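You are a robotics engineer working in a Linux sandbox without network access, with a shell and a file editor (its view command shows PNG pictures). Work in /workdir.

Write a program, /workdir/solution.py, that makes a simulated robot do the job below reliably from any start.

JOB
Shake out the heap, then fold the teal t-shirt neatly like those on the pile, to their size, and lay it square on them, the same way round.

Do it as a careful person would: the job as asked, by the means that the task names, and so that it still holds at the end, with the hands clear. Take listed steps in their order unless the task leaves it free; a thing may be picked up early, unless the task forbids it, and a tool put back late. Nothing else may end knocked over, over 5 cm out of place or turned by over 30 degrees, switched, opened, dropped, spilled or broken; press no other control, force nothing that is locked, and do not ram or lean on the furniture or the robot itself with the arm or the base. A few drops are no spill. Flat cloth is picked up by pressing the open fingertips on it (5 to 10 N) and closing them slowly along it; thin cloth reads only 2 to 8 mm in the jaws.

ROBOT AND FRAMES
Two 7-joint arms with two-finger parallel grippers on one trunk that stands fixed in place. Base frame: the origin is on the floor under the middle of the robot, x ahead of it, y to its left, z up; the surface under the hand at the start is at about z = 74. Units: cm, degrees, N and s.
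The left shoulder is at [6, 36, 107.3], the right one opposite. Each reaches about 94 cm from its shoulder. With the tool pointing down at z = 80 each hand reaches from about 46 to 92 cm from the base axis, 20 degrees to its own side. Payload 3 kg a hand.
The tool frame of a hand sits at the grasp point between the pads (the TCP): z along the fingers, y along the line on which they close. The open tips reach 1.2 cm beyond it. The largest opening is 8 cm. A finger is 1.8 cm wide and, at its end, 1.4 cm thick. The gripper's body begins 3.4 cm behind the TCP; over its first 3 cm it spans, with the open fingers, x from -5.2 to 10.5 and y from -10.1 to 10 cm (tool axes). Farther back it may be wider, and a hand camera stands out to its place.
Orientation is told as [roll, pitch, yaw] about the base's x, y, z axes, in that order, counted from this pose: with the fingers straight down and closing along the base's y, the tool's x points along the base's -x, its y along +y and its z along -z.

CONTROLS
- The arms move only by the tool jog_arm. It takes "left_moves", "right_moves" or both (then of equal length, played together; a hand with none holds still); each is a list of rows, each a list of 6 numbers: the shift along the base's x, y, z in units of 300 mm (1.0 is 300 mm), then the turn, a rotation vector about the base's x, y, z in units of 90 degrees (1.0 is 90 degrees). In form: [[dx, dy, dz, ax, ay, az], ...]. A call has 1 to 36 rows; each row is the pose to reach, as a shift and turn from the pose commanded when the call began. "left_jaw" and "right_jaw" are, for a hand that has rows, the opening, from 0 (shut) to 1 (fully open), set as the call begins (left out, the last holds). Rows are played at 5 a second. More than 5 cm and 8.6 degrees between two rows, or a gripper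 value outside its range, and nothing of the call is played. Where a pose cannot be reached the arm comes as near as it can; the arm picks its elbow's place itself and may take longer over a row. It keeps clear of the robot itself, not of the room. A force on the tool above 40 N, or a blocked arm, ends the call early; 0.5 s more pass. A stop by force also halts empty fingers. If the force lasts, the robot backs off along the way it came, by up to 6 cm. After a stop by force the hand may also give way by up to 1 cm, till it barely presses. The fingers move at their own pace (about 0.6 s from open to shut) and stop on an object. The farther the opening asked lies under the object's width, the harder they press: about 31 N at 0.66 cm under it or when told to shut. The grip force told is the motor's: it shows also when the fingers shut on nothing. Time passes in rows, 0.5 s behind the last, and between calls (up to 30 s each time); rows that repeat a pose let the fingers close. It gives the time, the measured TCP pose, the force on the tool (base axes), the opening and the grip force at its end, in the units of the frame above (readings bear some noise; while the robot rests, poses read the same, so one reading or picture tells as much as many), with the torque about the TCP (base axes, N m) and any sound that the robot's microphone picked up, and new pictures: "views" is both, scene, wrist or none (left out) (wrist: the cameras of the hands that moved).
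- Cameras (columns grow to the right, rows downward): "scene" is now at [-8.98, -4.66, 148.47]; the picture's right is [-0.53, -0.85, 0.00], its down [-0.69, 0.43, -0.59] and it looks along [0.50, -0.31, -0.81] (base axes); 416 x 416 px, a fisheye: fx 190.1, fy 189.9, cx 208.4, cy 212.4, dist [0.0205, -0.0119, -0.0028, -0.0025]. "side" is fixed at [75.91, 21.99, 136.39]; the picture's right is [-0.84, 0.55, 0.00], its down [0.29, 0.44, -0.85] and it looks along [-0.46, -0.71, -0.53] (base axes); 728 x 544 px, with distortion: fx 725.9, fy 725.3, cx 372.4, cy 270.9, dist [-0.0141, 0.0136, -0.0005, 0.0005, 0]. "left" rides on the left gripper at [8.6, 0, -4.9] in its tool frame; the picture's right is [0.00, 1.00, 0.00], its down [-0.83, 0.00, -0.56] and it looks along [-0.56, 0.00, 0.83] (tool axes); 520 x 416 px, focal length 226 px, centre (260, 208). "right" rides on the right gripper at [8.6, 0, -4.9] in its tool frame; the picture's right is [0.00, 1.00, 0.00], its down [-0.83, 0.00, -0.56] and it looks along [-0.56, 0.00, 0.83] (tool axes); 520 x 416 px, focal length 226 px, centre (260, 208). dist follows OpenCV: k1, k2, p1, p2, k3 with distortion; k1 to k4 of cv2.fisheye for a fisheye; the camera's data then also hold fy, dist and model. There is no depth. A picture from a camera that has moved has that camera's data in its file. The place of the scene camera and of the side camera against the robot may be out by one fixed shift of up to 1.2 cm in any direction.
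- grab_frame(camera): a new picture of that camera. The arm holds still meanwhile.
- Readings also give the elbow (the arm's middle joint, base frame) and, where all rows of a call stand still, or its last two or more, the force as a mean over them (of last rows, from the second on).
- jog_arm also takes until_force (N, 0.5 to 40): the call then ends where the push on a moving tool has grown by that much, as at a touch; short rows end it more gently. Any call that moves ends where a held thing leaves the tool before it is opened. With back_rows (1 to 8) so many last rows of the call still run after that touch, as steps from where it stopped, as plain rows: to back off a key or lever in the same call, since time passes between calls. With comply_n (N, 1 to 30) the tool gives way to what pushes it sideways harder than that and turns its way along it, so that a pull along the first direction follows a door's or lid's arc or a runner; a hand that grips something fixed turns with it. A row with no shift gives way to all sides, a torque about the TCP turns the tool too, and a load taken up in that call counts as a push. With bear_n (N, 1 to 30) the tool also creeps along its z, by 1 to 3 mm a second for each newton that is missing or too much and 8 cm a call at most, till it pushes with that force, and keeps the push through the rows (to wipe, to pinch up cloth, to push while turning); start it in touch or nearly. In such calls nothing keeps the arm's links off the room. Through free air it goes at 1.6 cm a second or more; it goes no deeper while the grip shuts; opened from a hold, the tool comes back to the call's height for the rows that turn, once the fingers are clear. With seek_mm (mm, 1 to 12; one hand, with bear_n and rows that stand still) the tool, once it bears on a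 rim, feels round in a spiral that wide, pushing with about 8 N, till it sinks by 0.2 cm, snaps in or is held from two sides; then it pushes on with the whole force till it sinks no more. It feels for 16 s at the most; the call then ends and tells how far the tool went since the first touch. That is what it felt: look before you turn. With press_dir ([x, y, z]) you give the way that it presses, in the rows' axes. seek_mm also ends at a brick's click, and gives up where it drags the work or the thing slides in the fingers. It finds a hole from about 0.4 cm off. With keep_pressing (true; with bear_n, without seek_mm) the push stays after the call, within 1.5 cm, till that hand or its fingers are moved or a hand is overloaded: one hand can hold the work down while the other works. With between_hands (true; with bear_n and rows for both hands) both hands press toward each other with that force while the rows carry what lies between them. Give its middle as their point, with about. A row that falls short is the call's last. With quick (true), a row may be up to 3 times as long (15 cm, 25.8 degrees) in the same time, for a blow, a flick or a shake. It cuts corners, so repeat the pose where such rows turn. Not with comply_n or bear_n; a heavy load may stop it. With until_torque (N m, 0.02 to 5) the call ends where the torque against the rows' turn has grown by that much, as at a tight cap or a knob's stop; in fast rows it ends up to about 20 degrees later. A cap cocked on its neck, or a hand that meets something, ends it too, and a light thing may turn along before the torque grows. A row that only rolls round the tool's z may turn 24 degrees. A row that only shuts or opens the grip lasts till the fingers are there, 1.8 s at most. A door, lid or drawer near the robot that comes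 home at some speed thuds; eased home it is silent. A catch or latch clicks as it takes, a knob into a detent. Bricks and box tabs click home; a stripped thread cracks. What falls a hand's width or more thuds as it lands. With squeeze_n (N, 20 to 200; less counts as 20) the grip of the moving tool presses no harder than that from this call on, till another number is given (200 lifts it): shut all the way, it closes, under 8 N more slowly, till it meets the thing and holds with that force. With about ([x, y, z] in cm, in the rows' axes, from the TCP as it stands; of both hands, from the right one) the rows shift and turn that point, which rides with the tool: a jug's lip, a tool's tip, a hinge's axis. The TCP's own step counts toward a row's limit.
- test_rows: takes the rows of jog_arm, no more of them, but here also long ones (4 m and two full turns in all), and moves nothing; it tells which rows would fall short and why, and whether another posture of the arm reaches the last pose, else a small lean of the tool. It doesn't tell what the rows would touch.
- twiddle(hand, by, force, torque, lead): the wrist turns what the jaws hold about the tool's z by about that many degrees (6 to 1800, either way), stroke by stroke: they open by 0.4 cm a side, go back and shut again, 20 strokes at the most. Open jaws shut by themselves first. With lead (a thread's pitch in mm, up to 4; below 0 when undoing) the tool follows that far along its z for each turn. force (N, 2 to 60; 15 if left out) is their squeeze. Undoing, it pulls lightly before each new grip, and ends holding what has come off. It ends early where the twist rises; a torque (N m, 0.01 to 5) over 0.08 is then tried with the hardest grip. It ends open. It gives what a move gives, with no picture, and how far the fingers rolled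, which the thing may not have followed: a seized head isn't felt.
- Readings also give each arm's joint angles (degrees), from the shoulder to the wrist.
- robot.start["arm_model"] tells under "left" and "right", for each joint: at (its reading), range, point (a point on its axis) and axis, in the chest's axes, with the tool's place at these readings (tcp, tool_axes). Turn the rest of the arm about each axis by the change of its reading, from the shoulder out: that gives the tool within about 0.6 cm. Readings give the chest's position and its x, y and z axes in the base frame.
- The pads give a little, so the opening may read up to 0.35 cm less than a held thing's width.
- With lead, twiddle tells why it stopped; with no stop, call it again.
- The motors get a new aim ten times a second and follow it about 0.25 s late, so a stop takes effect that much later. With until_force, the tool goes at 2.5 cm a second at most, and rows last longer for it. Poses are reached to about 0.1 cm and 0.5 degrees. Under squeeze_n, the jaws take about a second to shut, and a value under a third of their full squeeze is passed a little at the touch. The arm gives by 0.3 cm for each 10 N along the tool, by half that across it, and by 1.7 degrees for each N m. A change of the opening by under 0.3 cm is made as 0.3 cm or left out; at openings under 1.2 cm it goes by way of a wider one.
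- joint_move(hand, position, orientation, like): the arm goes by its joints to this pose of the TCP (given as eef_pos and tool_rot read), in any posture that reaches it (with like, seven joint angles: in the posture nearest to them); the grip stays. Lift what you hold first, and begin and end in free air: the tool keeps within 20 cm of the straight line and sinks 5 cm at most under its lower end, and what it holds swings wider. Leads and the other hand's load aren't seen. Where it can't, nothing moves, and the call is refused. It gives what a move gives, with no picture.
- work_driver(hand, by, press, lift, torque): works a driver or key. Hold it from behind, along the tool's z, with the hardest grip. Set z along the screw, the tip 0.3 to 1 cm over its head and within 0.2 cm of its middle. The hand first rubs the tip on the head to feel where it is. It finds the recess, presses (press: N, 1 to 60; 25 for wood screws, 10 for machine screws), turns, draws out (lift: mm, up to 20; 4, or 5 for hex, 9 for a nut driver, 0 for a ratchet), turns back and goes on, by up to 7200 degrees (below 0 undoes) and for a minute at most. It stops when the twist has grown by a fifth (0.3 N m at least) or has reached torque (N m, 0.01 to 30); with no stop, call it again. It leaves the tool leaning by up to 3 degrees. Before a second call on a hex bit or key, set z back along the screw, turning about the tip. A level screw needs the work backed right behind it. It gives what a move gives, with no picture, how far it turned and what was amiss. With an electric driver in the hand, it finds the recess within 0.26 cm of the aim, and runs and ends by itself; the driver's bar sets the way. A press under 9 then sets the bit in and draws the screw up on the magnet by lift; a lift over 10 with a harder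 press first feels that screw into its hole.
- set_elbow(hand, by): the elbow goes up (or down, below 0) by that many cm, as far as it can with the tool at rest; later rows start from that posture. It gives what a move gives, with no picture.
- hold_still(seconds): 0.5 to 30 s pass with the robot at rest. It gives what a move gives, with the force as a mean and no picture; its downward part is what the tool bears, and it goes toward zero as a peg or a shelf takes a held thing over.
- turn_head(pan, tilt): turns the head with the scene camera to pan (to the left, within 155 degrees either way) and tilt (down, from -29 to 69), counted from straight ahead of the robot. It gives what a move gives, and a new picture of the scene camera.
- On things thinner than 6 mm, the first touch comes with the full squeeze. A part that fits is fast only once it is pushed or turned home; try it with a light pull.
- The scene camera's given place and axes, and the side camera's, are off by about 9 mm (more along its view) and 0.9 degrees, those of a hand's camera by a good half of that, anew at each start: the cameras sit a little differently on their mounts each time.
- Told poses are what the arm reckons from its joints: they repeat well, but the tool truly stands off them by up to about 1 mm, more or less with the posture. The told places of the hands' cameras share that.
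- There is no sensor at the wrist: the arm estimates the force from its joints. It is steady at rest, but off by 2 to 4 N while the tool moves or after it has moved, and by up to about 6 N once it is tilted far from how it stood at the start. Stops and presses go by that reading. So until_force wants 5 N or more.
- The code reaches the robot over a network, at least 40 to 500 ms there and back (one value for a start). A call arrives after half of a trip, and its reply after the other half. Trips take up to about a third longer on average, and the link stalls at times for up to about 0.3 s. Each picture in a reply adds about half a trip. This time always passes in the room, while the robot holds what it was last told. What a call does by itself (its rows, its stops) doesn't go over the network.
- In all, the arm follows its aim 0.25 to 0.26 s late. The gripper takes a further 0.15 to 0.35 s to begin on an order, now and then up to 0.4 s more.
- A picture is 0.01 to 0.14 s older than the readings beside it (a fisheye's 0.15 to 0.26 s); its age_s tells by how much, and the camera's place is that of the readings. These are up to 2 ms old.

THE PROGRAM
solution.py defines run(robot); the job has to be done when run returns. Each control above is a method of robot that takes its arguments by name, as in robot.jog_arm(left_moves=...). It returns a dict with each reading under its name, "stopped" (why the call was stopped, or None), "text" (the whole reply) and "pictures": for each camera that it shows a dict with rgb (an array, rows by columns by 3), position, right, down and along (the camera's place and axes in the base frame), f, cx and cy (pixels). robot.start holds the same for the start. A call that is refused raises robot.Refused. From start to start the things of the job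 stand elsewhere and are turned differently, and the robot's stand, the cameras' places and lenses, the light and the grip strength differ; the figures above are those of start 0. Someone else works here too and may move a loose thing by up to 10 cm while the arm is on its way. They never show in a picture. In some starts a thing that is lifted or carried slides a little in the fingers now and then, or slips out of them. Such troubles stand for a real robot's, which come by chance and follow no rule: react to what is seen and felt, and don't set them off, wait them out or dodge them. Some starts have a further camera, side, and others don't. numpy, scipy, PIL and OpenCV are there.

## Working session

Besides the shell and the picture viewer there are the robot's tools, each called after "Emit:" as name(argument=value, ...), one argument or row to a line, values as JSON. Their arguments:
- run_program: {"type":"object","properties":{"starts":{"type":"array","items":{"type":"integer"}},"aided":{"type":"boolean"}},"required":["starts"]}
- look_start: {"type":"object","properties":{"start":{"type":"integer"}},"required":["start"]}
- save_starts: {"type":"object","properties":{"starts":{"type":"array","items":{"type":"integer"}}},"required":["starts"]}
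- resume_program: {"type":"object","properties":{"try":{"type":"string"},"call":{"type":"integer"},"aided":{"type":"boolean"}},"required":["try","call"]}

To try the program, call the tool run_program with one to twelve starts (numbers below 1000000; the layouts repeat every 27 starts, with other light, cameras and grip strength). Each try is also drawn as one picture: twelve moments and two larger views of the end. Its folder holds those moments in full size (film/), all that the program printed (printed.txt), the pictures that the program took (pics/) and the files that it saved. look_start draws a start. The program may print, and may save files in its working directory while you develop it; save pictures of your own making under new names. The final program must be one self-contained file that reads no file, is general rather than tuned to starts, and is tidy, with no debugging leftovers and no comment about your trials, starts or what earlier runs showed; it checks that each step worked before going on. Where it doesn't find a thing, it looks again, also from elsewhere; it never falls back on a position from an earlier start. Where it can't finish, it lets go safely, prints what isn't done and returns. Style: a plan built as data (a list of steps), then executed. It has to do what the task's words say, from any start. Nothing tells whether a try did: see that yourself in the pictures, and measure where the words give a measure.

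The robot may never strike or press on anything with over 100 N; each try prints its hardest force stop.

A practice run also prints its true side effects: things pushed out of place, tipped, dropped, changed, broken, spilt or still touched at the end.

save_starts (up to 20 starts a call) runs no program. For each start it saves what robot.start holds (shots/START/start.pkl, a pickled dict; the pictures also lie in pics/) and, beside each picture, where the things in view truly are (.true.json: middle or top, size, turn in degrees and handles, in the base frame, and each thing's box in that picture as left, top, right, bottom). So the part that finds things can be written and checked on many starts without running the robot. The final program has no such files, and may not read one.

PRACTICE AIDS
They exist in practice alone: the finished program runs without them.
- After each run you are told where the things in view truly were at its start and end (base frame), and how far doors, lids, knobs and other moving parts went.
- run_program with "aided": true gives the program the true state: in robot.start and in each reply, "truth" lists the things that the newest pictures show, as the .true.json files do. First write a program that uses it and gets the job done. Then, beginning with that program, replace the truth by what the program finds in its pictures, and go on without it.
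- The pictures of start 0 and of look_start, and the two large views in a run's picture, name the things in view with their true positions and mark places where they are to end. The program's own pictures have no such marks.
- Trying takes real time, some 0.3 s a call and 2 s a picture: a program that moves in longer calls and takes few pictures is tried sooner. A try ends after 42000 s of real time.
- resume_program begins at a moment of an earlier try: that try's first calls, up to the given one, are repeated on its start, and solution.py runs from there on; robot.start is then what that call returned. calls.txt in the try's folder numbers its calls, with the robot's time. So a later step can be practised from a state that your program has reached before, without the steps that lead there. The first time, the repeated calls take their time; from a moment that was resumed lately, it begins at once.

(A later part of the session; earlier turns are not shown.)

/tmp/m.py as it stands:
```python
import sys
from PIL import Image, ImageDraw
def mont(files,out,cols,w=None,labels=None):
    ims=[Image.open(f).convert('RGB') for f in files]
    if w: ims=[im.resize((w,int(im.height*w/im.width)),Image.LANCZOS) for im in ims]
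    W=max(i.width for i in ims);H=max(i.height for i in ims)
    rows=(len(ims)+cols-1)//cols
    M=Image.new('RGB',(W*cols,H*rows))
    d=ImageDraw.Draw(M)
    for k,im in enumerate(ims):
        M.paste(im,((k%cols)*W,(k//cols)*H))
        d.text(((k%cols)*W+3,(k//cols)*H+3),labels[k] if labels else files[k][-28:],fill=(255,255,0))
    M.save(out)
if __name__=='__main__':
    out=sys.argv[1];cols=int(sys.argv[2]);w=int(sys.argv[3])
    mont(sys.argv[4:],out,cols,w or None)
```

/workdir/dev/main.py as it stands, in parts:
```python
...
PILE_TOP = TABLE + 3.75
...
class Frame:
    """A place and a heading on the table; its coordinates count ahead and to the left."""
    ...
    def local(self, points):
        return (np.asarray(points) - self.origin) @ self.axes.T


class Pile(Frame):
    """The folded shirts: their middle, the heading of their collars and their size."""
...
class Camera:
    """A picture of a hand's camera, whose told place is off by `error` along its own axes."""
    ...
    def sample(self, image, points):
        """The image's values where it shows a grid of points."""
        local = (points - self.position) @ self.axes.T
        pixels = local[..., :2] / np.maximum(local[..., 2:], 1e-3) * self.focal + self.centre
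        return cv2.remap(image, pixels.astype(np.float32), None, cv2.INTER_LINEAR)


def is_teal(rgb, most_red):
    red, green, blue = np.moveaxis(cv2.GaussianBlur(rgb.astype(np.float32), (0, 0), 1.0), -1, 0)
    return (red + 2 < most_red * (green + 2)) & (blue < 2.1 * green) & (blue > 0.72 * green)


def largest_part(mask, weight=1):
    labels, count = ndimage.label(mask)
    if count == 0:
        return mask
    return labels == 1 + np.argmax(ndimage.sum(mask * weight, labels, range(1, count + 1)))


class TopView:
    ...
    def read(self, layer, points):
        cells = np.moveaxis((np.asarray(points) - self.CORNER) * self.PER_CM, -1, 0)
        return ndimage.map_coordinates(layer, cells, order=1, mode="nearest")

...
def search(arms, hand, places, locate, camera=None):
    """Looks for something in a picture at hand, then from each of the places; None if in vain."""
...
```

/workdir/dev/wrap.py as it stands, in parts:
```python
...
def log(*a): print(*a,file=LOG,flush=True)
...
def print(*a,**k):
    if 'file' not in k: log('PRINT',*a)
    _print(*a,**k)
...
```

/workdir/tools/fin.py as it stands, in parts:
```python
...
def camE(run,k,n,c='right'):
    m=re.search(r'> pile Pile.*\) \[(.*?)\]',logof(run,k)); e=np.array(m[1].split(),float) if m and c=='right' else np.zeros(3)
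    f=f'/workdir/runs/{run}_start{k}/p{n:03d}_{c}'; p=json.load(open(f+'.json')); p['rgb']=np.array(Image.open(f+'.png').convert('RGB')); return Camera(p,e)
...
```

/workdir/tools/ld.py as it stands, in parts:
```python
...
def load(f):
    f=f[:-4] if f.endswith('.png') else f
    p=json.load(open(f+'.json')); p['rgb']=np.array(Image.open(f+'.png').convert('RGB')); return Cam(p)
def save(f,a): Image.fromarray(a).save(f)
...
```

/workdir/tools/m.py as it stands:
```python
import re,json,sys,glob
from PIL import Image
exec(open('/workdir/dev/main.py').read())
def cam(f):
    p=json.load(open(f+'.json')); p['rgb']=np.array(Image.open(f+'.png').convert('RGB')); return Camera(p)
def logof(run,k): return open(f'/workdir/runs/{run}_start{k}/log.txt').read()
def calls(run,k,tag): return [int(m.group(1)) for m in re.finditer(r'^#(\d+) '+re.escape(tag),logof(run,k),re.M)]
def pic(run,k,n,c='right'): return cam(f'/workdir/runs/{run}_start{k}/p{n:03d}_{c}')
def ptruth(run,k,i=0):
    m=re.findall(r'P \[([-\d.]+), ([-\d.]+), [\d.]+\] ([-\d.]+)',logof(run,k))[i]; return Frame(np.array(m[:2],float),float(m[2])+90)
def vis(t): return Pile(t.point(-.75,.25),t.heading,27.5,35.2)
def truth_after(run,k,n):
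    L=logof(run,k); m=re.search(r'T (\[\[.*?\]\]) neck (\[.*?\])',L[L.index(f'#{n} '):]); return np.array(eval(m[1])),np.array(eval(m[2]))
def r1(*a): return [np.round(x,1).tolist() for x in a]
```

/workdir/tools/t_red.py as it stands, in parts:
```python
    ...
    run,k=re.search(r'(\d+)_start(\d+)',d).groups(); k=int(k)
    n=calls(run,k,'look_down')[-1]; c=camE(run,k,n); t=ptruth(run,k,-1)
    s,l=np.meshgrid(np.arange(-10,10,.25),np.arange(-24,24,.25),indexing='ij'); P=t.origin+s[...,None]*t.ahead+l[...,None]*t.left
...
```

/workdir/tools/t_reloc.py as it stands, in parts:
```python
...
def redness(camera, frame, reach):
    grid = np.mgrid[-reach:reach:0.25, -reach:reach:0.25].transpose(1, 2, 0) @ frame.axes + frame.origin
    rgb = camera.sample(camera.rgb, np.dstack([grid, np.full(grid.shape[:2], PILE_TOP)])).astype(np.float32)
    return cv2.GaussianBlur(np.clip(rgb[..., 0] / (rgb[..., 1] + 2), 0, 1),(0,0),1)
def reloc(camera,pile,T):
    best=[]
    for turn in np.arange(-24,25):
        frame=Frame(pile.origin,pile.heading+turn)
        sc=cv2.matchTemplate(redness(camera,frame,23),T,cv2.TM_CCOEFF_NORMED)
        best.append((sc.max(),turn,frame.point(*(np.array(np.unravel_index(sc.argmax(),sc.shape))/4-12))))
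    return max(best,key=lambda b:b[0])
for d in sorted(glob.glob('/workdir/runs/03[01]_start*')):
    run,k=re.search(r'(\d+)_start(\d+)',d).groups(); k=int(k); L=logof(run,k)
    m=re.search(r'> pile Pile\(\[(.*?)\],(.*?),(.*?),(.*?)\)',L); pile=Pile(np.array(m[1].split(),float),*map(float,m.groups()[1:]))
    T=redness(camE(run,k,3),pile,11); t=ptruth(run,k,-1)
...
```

View /tmp/n08.png

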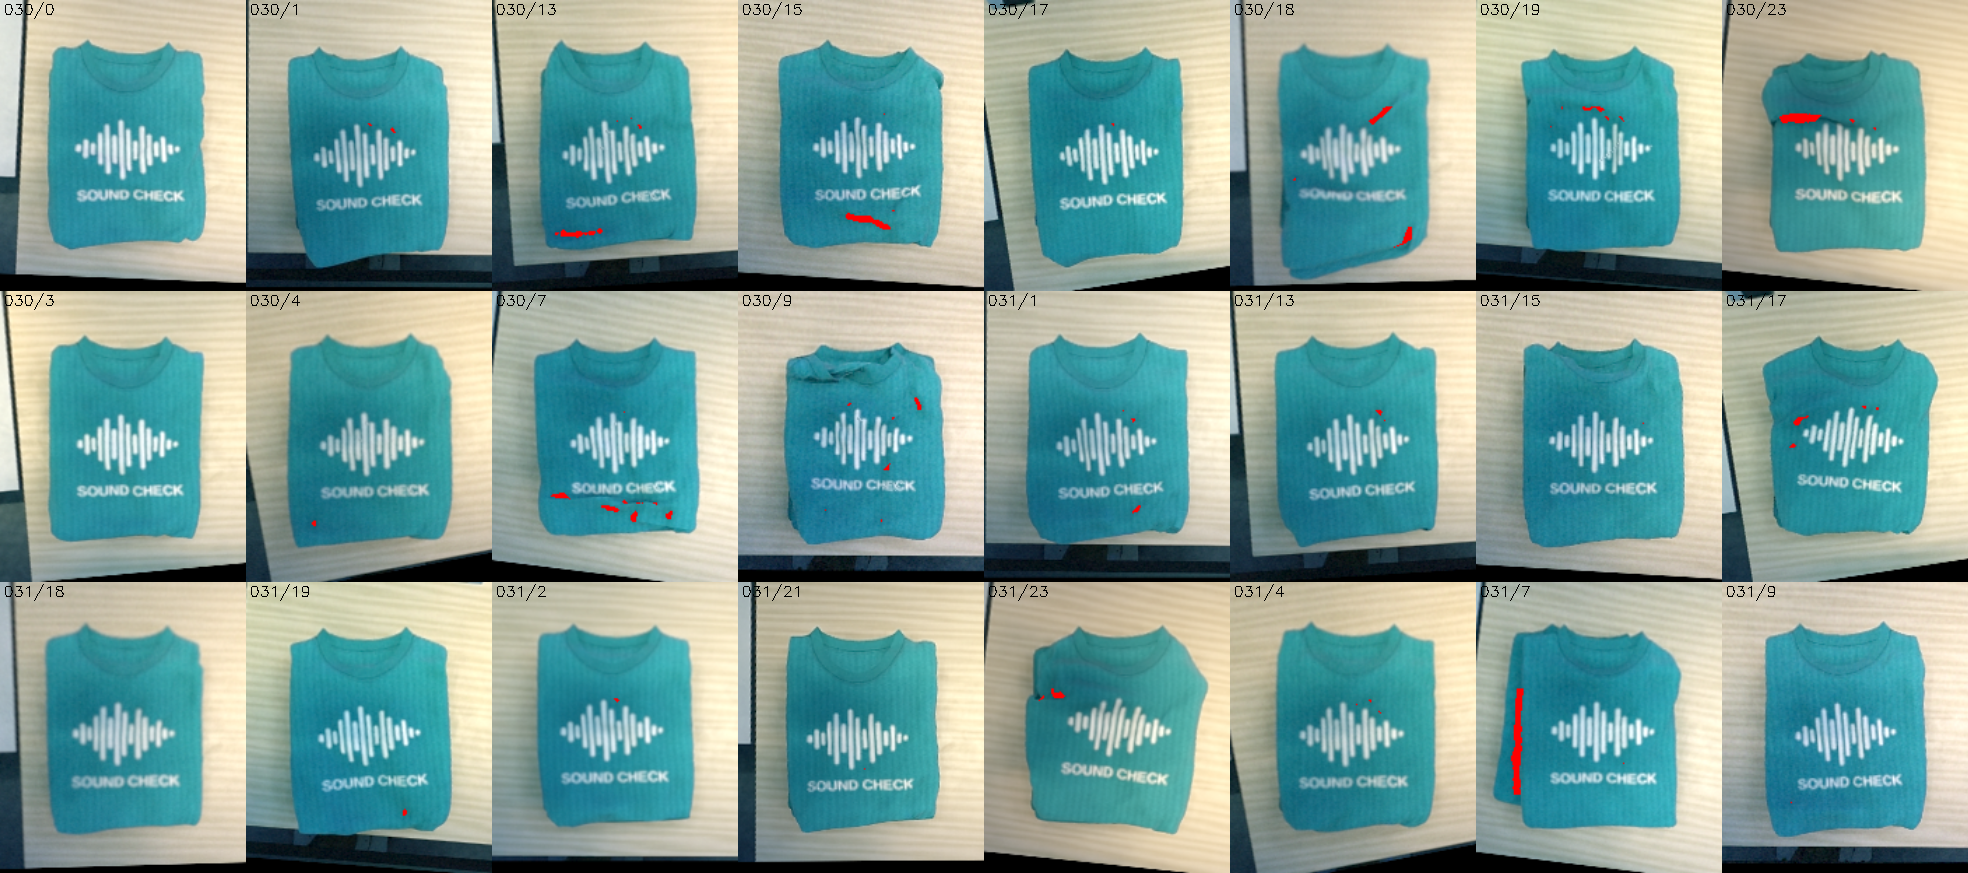

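```bash
cd /workdir && cat > tools/t_insp.py <<'E'
exec(open('/workdir/tools/t_reloc.py').read().split("for d in")[0])
ims=[]
for d in sorted(glob.glob('/workdir/runs/03[01]_start*')):
    run,k=re.search(r'(\d+)_start(\d+)',d).groups(); k=int(k); L=logof(run,k)
    m=re.search(r'> pile Pile\(\[(.*?)\],(.*?),(.*?),(.*?)\)',L); pile=Pile(np.array(m[1].split(),float),*map(float,m.groups()[1:]))
    c=camE(run,k,calls(run,k,'look_down')[-1]); T=redness(camE(run,k,3),pile,11)
    G=np.mgrid[-26:26:.25,-22:22:.25].transpose(1,2,0); P=G@pile.axes+pile.origin
    rgb=c.sample(c.rgb,np.dstack([P,np.full(G.shape[:2],79.8)])); teal=is_teal(rgb,.55); teal=ndimage.binary_opening(teal&(rgb[...,1]>.45*np.median(rgb[teal,1]))); mask=largest_part(ndimage.binary_fill_holes(teal))
    o=G[mask]; ov=[o[:,0].max()-pile.length/2,-o[:,0].min()-pile.length/2,o[:,1].max()-pile.width/2,-o[:,1].min()-pile.width/2]
    PT=PILE_TOP; PILE_TOP=80.3; s,turn,p=reloc(c,pile,T); PILE_TOP=PT
    g=np.log(cv2.GaussianBlur(rgb[...,1].astype(np.float32),(0,0),1.2)+5); dark=cv2.morphologyEx(g,cv2.MORPH_BLACKHAT,np.ones((9,9)))
    ink=ndimage.binary_dilation(mask&~is_teal(rgb,.5),iterations=7)
    zone=ndimage.binary_erosion(mask,iterations=6)&~ink; top=G[...,0]>pile.length/2-11
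    print(run,f'{k:2d}','over',np.round(ov,1),f'print {s:.2f} {turn}',np.round(pile.local(p),1),'crease body %.1f top %.1f'%((dark[zone&~top]>.12).sum()/16,(dark[zone&top]>.12).sum()/16),'%.1f'%((dark[zone]>.15).sum()/16))
    im=(255*(rgb/np.percentile(rgb,99)).clip(0,1)**.7).astype(np.uint8); im[zone&(dark>.12)]=(255,0,0); im=cv2.resize(im[::-1,::-1],None,fx=1.4,fy=1.4); cv2.putText(im,f'{run}/{k}',(3,14),0,.5,(0,0,0),1); ims.append(im)
Image.fromarray(np.vstack([np.hstack(ims[i:i+8]) for i in range(0,24,8)])).save('/tmp/n09.png')
E
python tools/t_insp.py
```

```text
030  0 over [ 0.2  0.5 -0.7  0.8] print 0.96 0 [ 1.8 -1. ] crease body 0.0 top 0.2 0.0
030  1 over [-1.2  3.8  0.1  0.1] print 0.96 3 [0.7 0.8] crease body 0.1 top 0.6 0.2
030 13 over [ 0.1  0.6 -0.6  0.4] print 0.96 4 [1.2 0.3] crease body 0.2 top 1.5 0.7
030 15 over [0.  0.3 0.3 0.5] print 0.95 1 [ 2.3 -0.7] crease body 4.9 top 1.1 3.2
030 17 over [-1.   3.8  0.1 -0.2] print 0.97 3 [ 0.8 -0.5] crease body 0.0 top 2.4 0.0
030 18 over [-0.6  5.9 -0.8 -0.5] print 0.94 1 [1.5 0.5] crease body 4.1 top 0.6 1.8
030 19 over [-1.   0.7 -0.5  0.2] print 0.95 0 [ 1.8 -0.3] crease body 0.6 top 0.7 0.2
030 23 over [-1.9  0.8  0.3  0. ] print 0.95 -1 [ 1.7 -0.5] crease body 7.9 top 0.4 6.4
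030  3 over [-0.5  0.8 -0.7  0.3] print 0.97 1 [ 1. -1.] crease body 0.0 top 0.9 0.3
030  4 over [-0.4  1.8  0.4  0.7] print 0.97 1 [ 1.  -0.7] crease body 0.0 top 0.0 0.0
030  7 over [-1.1 -0.1  0.3  0.8] print 0.96 1 [ 1.5 -1. ] crease body 3.3 top 3.6 0.9
030  9 over [-1.9  1.3 -0.5  0.8] print 0.93 -2 [ 2.  -0.6] crease body 0.7 top 20.5 16.9
031  1 over [-0.2  1.3  0.3  0.6] print 0.95 3 [1.  0.1] crease body 0.0 top 0.0 0.0
031 13 over [-0.1  1.9 -0.4  1.1] print 0.96 4 [ 1.  -0.7] crease body 0.0 top 0.0 0.0
031 15 over [-1.2  1.8 -0.8  1. ] print 0.96 -1 [ 1.5 -0.5] crease body 0.0 top 2.3 0.8
031 17 over [-0.5 -0.2  0.6  2.6] print 0.96 -5 [ 2.1 -1.9] crease body 0.6 top 3.5 0.6
031 18 over [-0.   1.2 -0.3  0.2] print 0.98 0 [ 1.3 -0.3] crease body 0.0 top 0.0 0.0
031 19 over [-0.8  1.2 -0.3  0.4] print 0.96 4 [1.  0.1] crease body 0.0 top 0.0 0.0
031  2 over [-0.3 -0.  -0.4 -0.2] print 0.97 1 [1.7 0.5] crease body 0.1 top 0.0 0.0
031 21 over [-0.4  1.1 -0.7  0.1] print 0.97 1 [0.2 0.5] crease body 0.0 top 0.2 0.0
031 23 over [-0.7  0.6  0.3  3.5] print 0.95 -7 [ 2.5 -2.6] crease body 0.9 top 0.0 0.3
031  4 over [ 0.1  0.6 -0.6  0.6] print 0.97 1 [1.  0.3] crease body 0.0 top 0.0 0.0
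031  7 over [0.2 0.2 4.5 0.3] print 0.97 -1 [ 1.7 -0.8] crease body 18.3 top 6.0 14.2
031  9 over [0.1 1.6 0.1 0.3] print 0.95 2 [ 1.3 -0.2] crease body 0.0 top 0.0 0.0
```

Emit:
save_starts(
  starts=[200,201,202,203,204,205,206,207,208,209,210,211,212,213,214,215,216,217,218,219],
)

```text
shots/200: start.pkl, pics/000_scene.true.json, pics/000_right.true.json, pics/000_left.true.json, pics/000_side.true.json
shots/201: start.pkl, pics/000_scene.true.json, pics/000_right.true.json, pics/000_left.true.json, pics/000_side.true.json
shots/202: start.pkl, pics/000_scene.true.json, pics/000_right.true.json, pics/000_left.true.json, pics/000_side.true.json
shots/203: start.pkl, pics/000_scene.true.json, pics/000_right.true.json, pics/000_left.true.json, pics/000_side.true.json
shots/204: start.pkl, pics/000_scene.true.json, pics/000_right.true.json, pics/000_left.true.json, pics/000_side.true.json
shots/205: start.pkl, pics/000_scene.true.json, pics/000_right.true.json, pics/000_left.true.json, pics/000_side.true.json
shots/206: start.pkl, pics/000_scene.true.json, pics/000_right.true.json, pics/000_left.true.json, pics/000_side.true.json
shots/207: start.pkl, pics/000_scene.true.json, pics/000_right.true.json, pics/000_left.true.json, pics/000_side.true.json
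shots/208: start.pkl, pics/000_scene.true.json, pics/000_right.true.json, pics/000_left.true.json, pics/000_side.true.json
shots/209: start.pkl, pics/000_scene.true.json, pics/000_right.true.json, pics/000_left.true.json, pics/000_side.true.json
shots/210: start.pkl, pics/000_scene.true.json, pics/000_right.true.json, pics/000_left.true.json, pics/000_side.true.json
shots/211: start.pkl, pics/000_scene.true.json, pics/000_right.true.json, pics/000_left.true.json, pics/000_side.true.json
shots/212: start.pkl, pics/000_scene.true.json, pics/000_right.true.json, pics/000_left.true.json, pics/000_side.true.json
shots/213: start.pkl, pics/000_scene.true.json, pics/000_right.true.json, pics/000_left.true.json, pics/000_side.true.json
shots/214: start.pkl, pics/000_scene.true.json, pics/000_right.true.json, pics/000_left.true.json, pics/000_side.true.json
shots/215: start.pkl, pics/000_scene.true.json, pics/000_right.true.json, pics/000_left.true.json, pics/000_side.true.json
shots/216: start.pkl, pics/000_scene.true.json, pics/000_right.true.json, pics/000_left.true.json, pics/000_side.true.json
shots/217: start.pkl, pics/000_scene.true.json, pics/000_right.true.json, pics/000_left.true.json, pics/000_side.true.json
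shots/218: start.pkl, pics/000_scene.true.json, pics/000_right.true.json, pics/000_left.true.json, pics/000_side.true.json
shots/219: start.pkl, pics/000_scene.true.json, pics/000_right.true.json, pics/000_left.true.json, pics/000_side.true.json
```

```bash
cd /workdir; ls shots | tr '\n' ' '; ls shots/200 shots/200/pics; python -c "
import json;print(json.load(open('shots/200/pics/000_left.true.json')))" | cut -c1-1500
```

```text
0 1 10 11 12 13 14 15 16 17 18 19 2 20 200 201 202 203 204 205 206 207 208 209 21 210 211 212 213 214 215 216 217 218 219 22 23 24 25 26 27 28 3 4 5 54 55 6 7 8 9 shots/200:
pics
start.pkl

shots/200/pics:
000_left.json
000_left.png
000_left.true.json
000_right.json
000_right.png
000_right.true.json
000_scene.json
000_scene.png
000_scene.true.json
000_side.json
000_side.png
000_side.true.json
{'time_s': 0.0, 'things': [{'name': 'teal t-shirt', 'centre': [58.0, -39.7, 78.4], 'corners': [[48.9, -32.6, 74.3], [51.4, -54.3, 74.7], [68.9, -46.9, 75.0], [64.3, -32.2, 80.1]], 'top_z': 88.4, 'own_corners': [[48.6, -40.5, 74.4], [59.1, -37.9, 74.2], [50.0, -52.3, 75.2], [51.1, -33.8, 74.1]], 'lies_open': 0.12, 'neck': [68.9, -42.9, 74.5], 'box': [10, 156, 144, 267]}, {'name': 'folded teal t-shirt', 'centre': [47.9, -11.8, 76.9], 'size': [28.6, 37.2, 2.0], 'yaw': -94.0, 'tilt': 0, 'foot_top_z': [76.0, 77.9], 'box': [112, 32, 304, 231]}, {'name': 'folded teal t-shirt', 'centre': [49.6, -12.0, 74.9], 'size': [28.6, 37.2, 2.0], 'yaw': -96.0, 'tilt': 0, 'foot_top_z': [73.6, 76.2], 'box': [287, 59, 309, 187]}]}
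```

```bash
cd /workdir && cat > tools/t_col.py <<'E'
exec(open('/workdir/tools/m.py').read())
import pickle,os
R=[]
for k in sorted(map(int,os.listdir('shots'))):
    st=pickle.load(open(f'shots/{k}/start.pkl','rb')); row=f'{k:3d}'
    T=json.load(open(f'shots/{k}/pics/000_left.true.json'))['things']; t=[x for x in T if x['name'].startswith('folded')]
    if not t: continue
    t=max(t,key=lambda x:x['centre'][2]); F=Frame(t['centre'][:2],t['yaw']+90)
    c=Camera(st['pictures']['left']); G=np.mgrid[-25:25:.25,-19:19:.25].transpose(1,2,0)
    rgb=cv2.GaussianBlur(c.sample(c.rgb,np.dstack([G@F.axes+F.origin,np.full(G.shape[:2],77.3)])).astype(np.float32),(0,0),1); r=(rgb[...,0]+2)/(rgb[...,1]+2)
    ok=ndimage.binary_erosion(rgb.sum(-1)>0,iterations=5); s,l=G[...,0],G[...,1]
    cl=ok&(abs(l)>10.5)&(abs(l)<12)&(s>-15)&(s<3); sh=ok&(((abs(l)>16)&(s>-12)&(s<3)))
    if cl.sum()<100 or sh.sum()<100: continue
    row+=' L cloth r %.2f/%.2f g %3.0f b %.2f shadow %.2f'%(np.median(r[cl]),np.percentile(r[cl],95),np.median(rgb[cl,1]),np.median(rgb[cl,2]/rgb[cl,1]),np.percentile(r[sh],3))
    c=st['pictures']['right']['rgb'].astype(np.float32); c=cv2.GaussianBlur(c,(0,0),1); rr=(c[...,0]+2)/(c[...,1]+2); m=ndimage.binary_erosion(largest_part((rr<.68)&(c[...,1]>22)&(c[...,2]<2.1*c[...,1])),iterations=4)
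    if m.sum()>500: row+=' | R heap r %.2f/%.2f g %3.0f'%(np.median(rr[m]),np.percentile(rr[m],95),np.median(c[m,1]))
    print(row)
E
python tools/t_col.py
```

```text
  0 L cloth r 0.21/0.25 g  98 b 1.03 shadow 1.08 | R heap r 0.31/0.42 g 104
  1 L cloth r 0.18/0.20 g 109 b 1.08 shadow 0.83 | R heap r 0.18/0.30 g  81
  2 L cloth r 0.18/0.22 g  90 b 1.11 shadow 0.27 | R heap r 0.27/0.40 g  99
  3 L cloth r 0.18/0.21 g  75 b 1.02 shadow 1.13 | R heap r 0.26/0.65 g  71
  4 L cloth r 0.18/0.21 g  94 b 1.05 shadow 0.94 | R heap r 0.23/0.31 g  76
  5 L cloth r 0.17/0.20 g  81 b 1.04 shadow 0.96 | R heap r 0.26/0.44 g  81
  6 L cloth r 0.17/0.20 g  83 b 1.05 shadow 0.94 | R heap r 0.23/0.32 g 101
  7 L cloth r 0.14/0.16 g  66 b 1.09 shadow 0.16 | R heap r 0.19/0.28 g  66
  8 L cloth r 0.18/0.20 g  83 b 1.03 shadow 0.84 | R heap r 0.25/0.35 g  80
  9 L cloth r 0.18/0.19 g  78 b 1.10 shadow 0.85 | R heap r 0.22/0.31 g  81
 10 L cloth r 0.17/0.24 g  82 b 1.04 shadow 0.90 | R heap r 0.28/0.39 g 102
 11 L cloth r 0.13/0.22 g  62 b 1.17 shadow 0.85 | R heap r 0.21/0.32 g  89
 12 L cloth r 0.21/0.23 g 121 b 1.03 shadow 0.66 | R heap r 0.27/0.36 g 106
 13 L cloth r 0.13/0.16 g  53 b 1.18 shadow 0.78 | R heap r 0.18/0.27 g  65
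 14 L cloth r 0.17/0.21 g  78 b 1.04 shadow 0.91 | R heap r 0.23/0.33 g  68
 15 L cloth r 0.19/0.21 g  89 b 1.03 shadow 0.17 | R heap r 0.26/0.40 g  87
 16 L cloth r 0.13/0.14 g  56 b 1.21 shadow 0.70 | R heap r 0.22/0.31 g  78
 17 L cloth r 0.14/0.18 g  71 b 1.12 shadow 0.76 | R heap r 0.22/0.65 g  73
 19 L cloth r 0.16/0.16 g  71 b 1.04 shadow 0.76 | R heap r 0.17/0.31 g  71
 20 L cloth r 0.18/0.28 g  95 b 1.12 shadow 1.02 | R heap r 0.40/0.55 g 128
 21 L cloth r 0.16/0.23 g  77 b 1.13 shadow 0.91 | R heap r 0.30/0.47 g 111
 22 L cloth r 0.15/0.18 g  73 b 1.10 shadow 0.76 | R heap r 0.20/0.31 g  91
 23 L cloth r 0.26/0.32 g 149 b 1.02 shadow 0.52 | R heap r 0.32/0.41 g 131
 24 L cloth r 0.30/0.35 g 141 b 0.99 shadow 1.05 | R heap r 0.34/0.46 g 129
 25 L cloth r 0.15/0.18 g  76 b 1.07 shadow 0.70 | R heap r 0.25/0.34 g  74
 26 L cloth r 0.16/0.21 g  87 b 1.11 shadow 0.86 | R heap r 0.23/0.33 g  95
 27 L cloth r 0.17/0.19 g  83 b 1.02 shadow 0.87 | R heap r 0.24/0.34 g  89
 54 L cloth r 0.19/0.22 g 106 b 1.09 shadow 0.93 | R heap r 0.26/0.36 g 109
 55 L cloth r 0.14/0.19 g  78 b 1.20 shadow 0.69 | R heap r 0.24/0.32 g  95
200 L cloth r 0.17/0.20 g  82 b 1.14 shadow 0.74 | R heap r 0.25/0.37 g  82
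201 L cloth r 0.16/0.19 g  86 b 1.08 shadow 0.48 | R heap r 0.20/0.30 g  85
202 L cloth r 0.14/0.22 g  60 b 1.26 shadow 0.91 | R heap r 0.22/0.35 g  89
203 L cloth r 0.19/0.22 g  97 b 1.08 shadow 0.38 | R heap r 0.24/0.35 g  80
204 L cloth r 0.22/0.27 g 110 b 1.08 shadow 0.19 | R heap r 0.28/0.37 g 111
205 L cloth r 0.15/0.17 g  61 b 1.10 shadow 0.89 | R heap r 0.23/0.32 g  78
206 L cloth r 0.14/0.19 g  67 b 1.09 shadow 0.92 | R heap r 0.28/0.41 g  97
207 L cloth r 0.19/0.24 g  81 b 0.95 shadow 1.08 | R heap r 0.31/0.48 g  94
208 L cloth r 0.13/0.14 g  52 b 1.19 shadow 0.75 | R heap r 0.18/0.32 g  64
209 L cloth r 0.14/0.18 g  78 b 1.23 shadow 0.83 | R heap r 0.24/0.33 g  89
210 L cloth r 0.15/0.17 g  72 b 1.07 shadow 0.95 | R heap r 0.23/0.33 g  80
211 L cloth r 0.17/0.19 g  85 b 1.13 shadow 0.81 | R heap r 0.25/0.35 g  85
212 L cloth r 0.20/0.22 g 104 b 1.02 shadow 0.15 | R heap r 0.27/0.36 g  94
213 L cloth r 0.27/0.32 g 126 b 0.93 shadow 0.96 | R heap r 0.37/0.47 g 104
214 L cloth r 0.17/0.20 g  85 b 1.11 shadow 0.84 | R heap r 0.25/0.37 g  85
215 L cloth r 0.22/0.26 g 109 b 1.03 shadow 0.82 | R heap r 0.33/0.43 g  90
216 L cloth r 0.15/0.18 g  81 b 1.16 shadow 0.75 | R heap r 0.26/0.65 g  69
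218 L cloth r 0.21/0.22 g  95 b 1.04 shadow 0.20 | R heap r 0.25/0.33 g  95
219 L cloth r 0.17/0.20 g  86 b 1.09 shadow 0.90 | R heap r 0.27/0.35 g  86
```

```bash
cd /workdir && python - <<'E'
exec(open('/workdir/tools/m.py').read())
ims=[]
for k in (23,21,7,13,2,15):
    c=pic('031',k,12,'left'); f=cv2.GaussianBlur(c.rgb.astype(np.float32),(0,0),1); r=(f[...,0]+2)/(f[...,1]+2)
    a=(255*(f/np.percentile(f,99)).clip(0,1)**.6).astype(np.uint8)
    v=np.zeros_like(a); ok=(f[...,2]<2.1*f[...,1])&(f[...,2]>.72*f[...,1])
    for t,col in((.7,(60,60,60)),(.6,(0,0,255)),(.5,(255,0,0)),(.4,(255,255,0)),(.3,(0,200,0)),(.2,(0,120,0))): v[ok&(r<t)]=col
    ims.append(np.vstack([a,v])[::2,::2].repeat(1,0))
Image.fromarray(np.hstack(ims)).resize((1950,520)).save('/tmp/n10.png')
E
```

```text
(no output)
```

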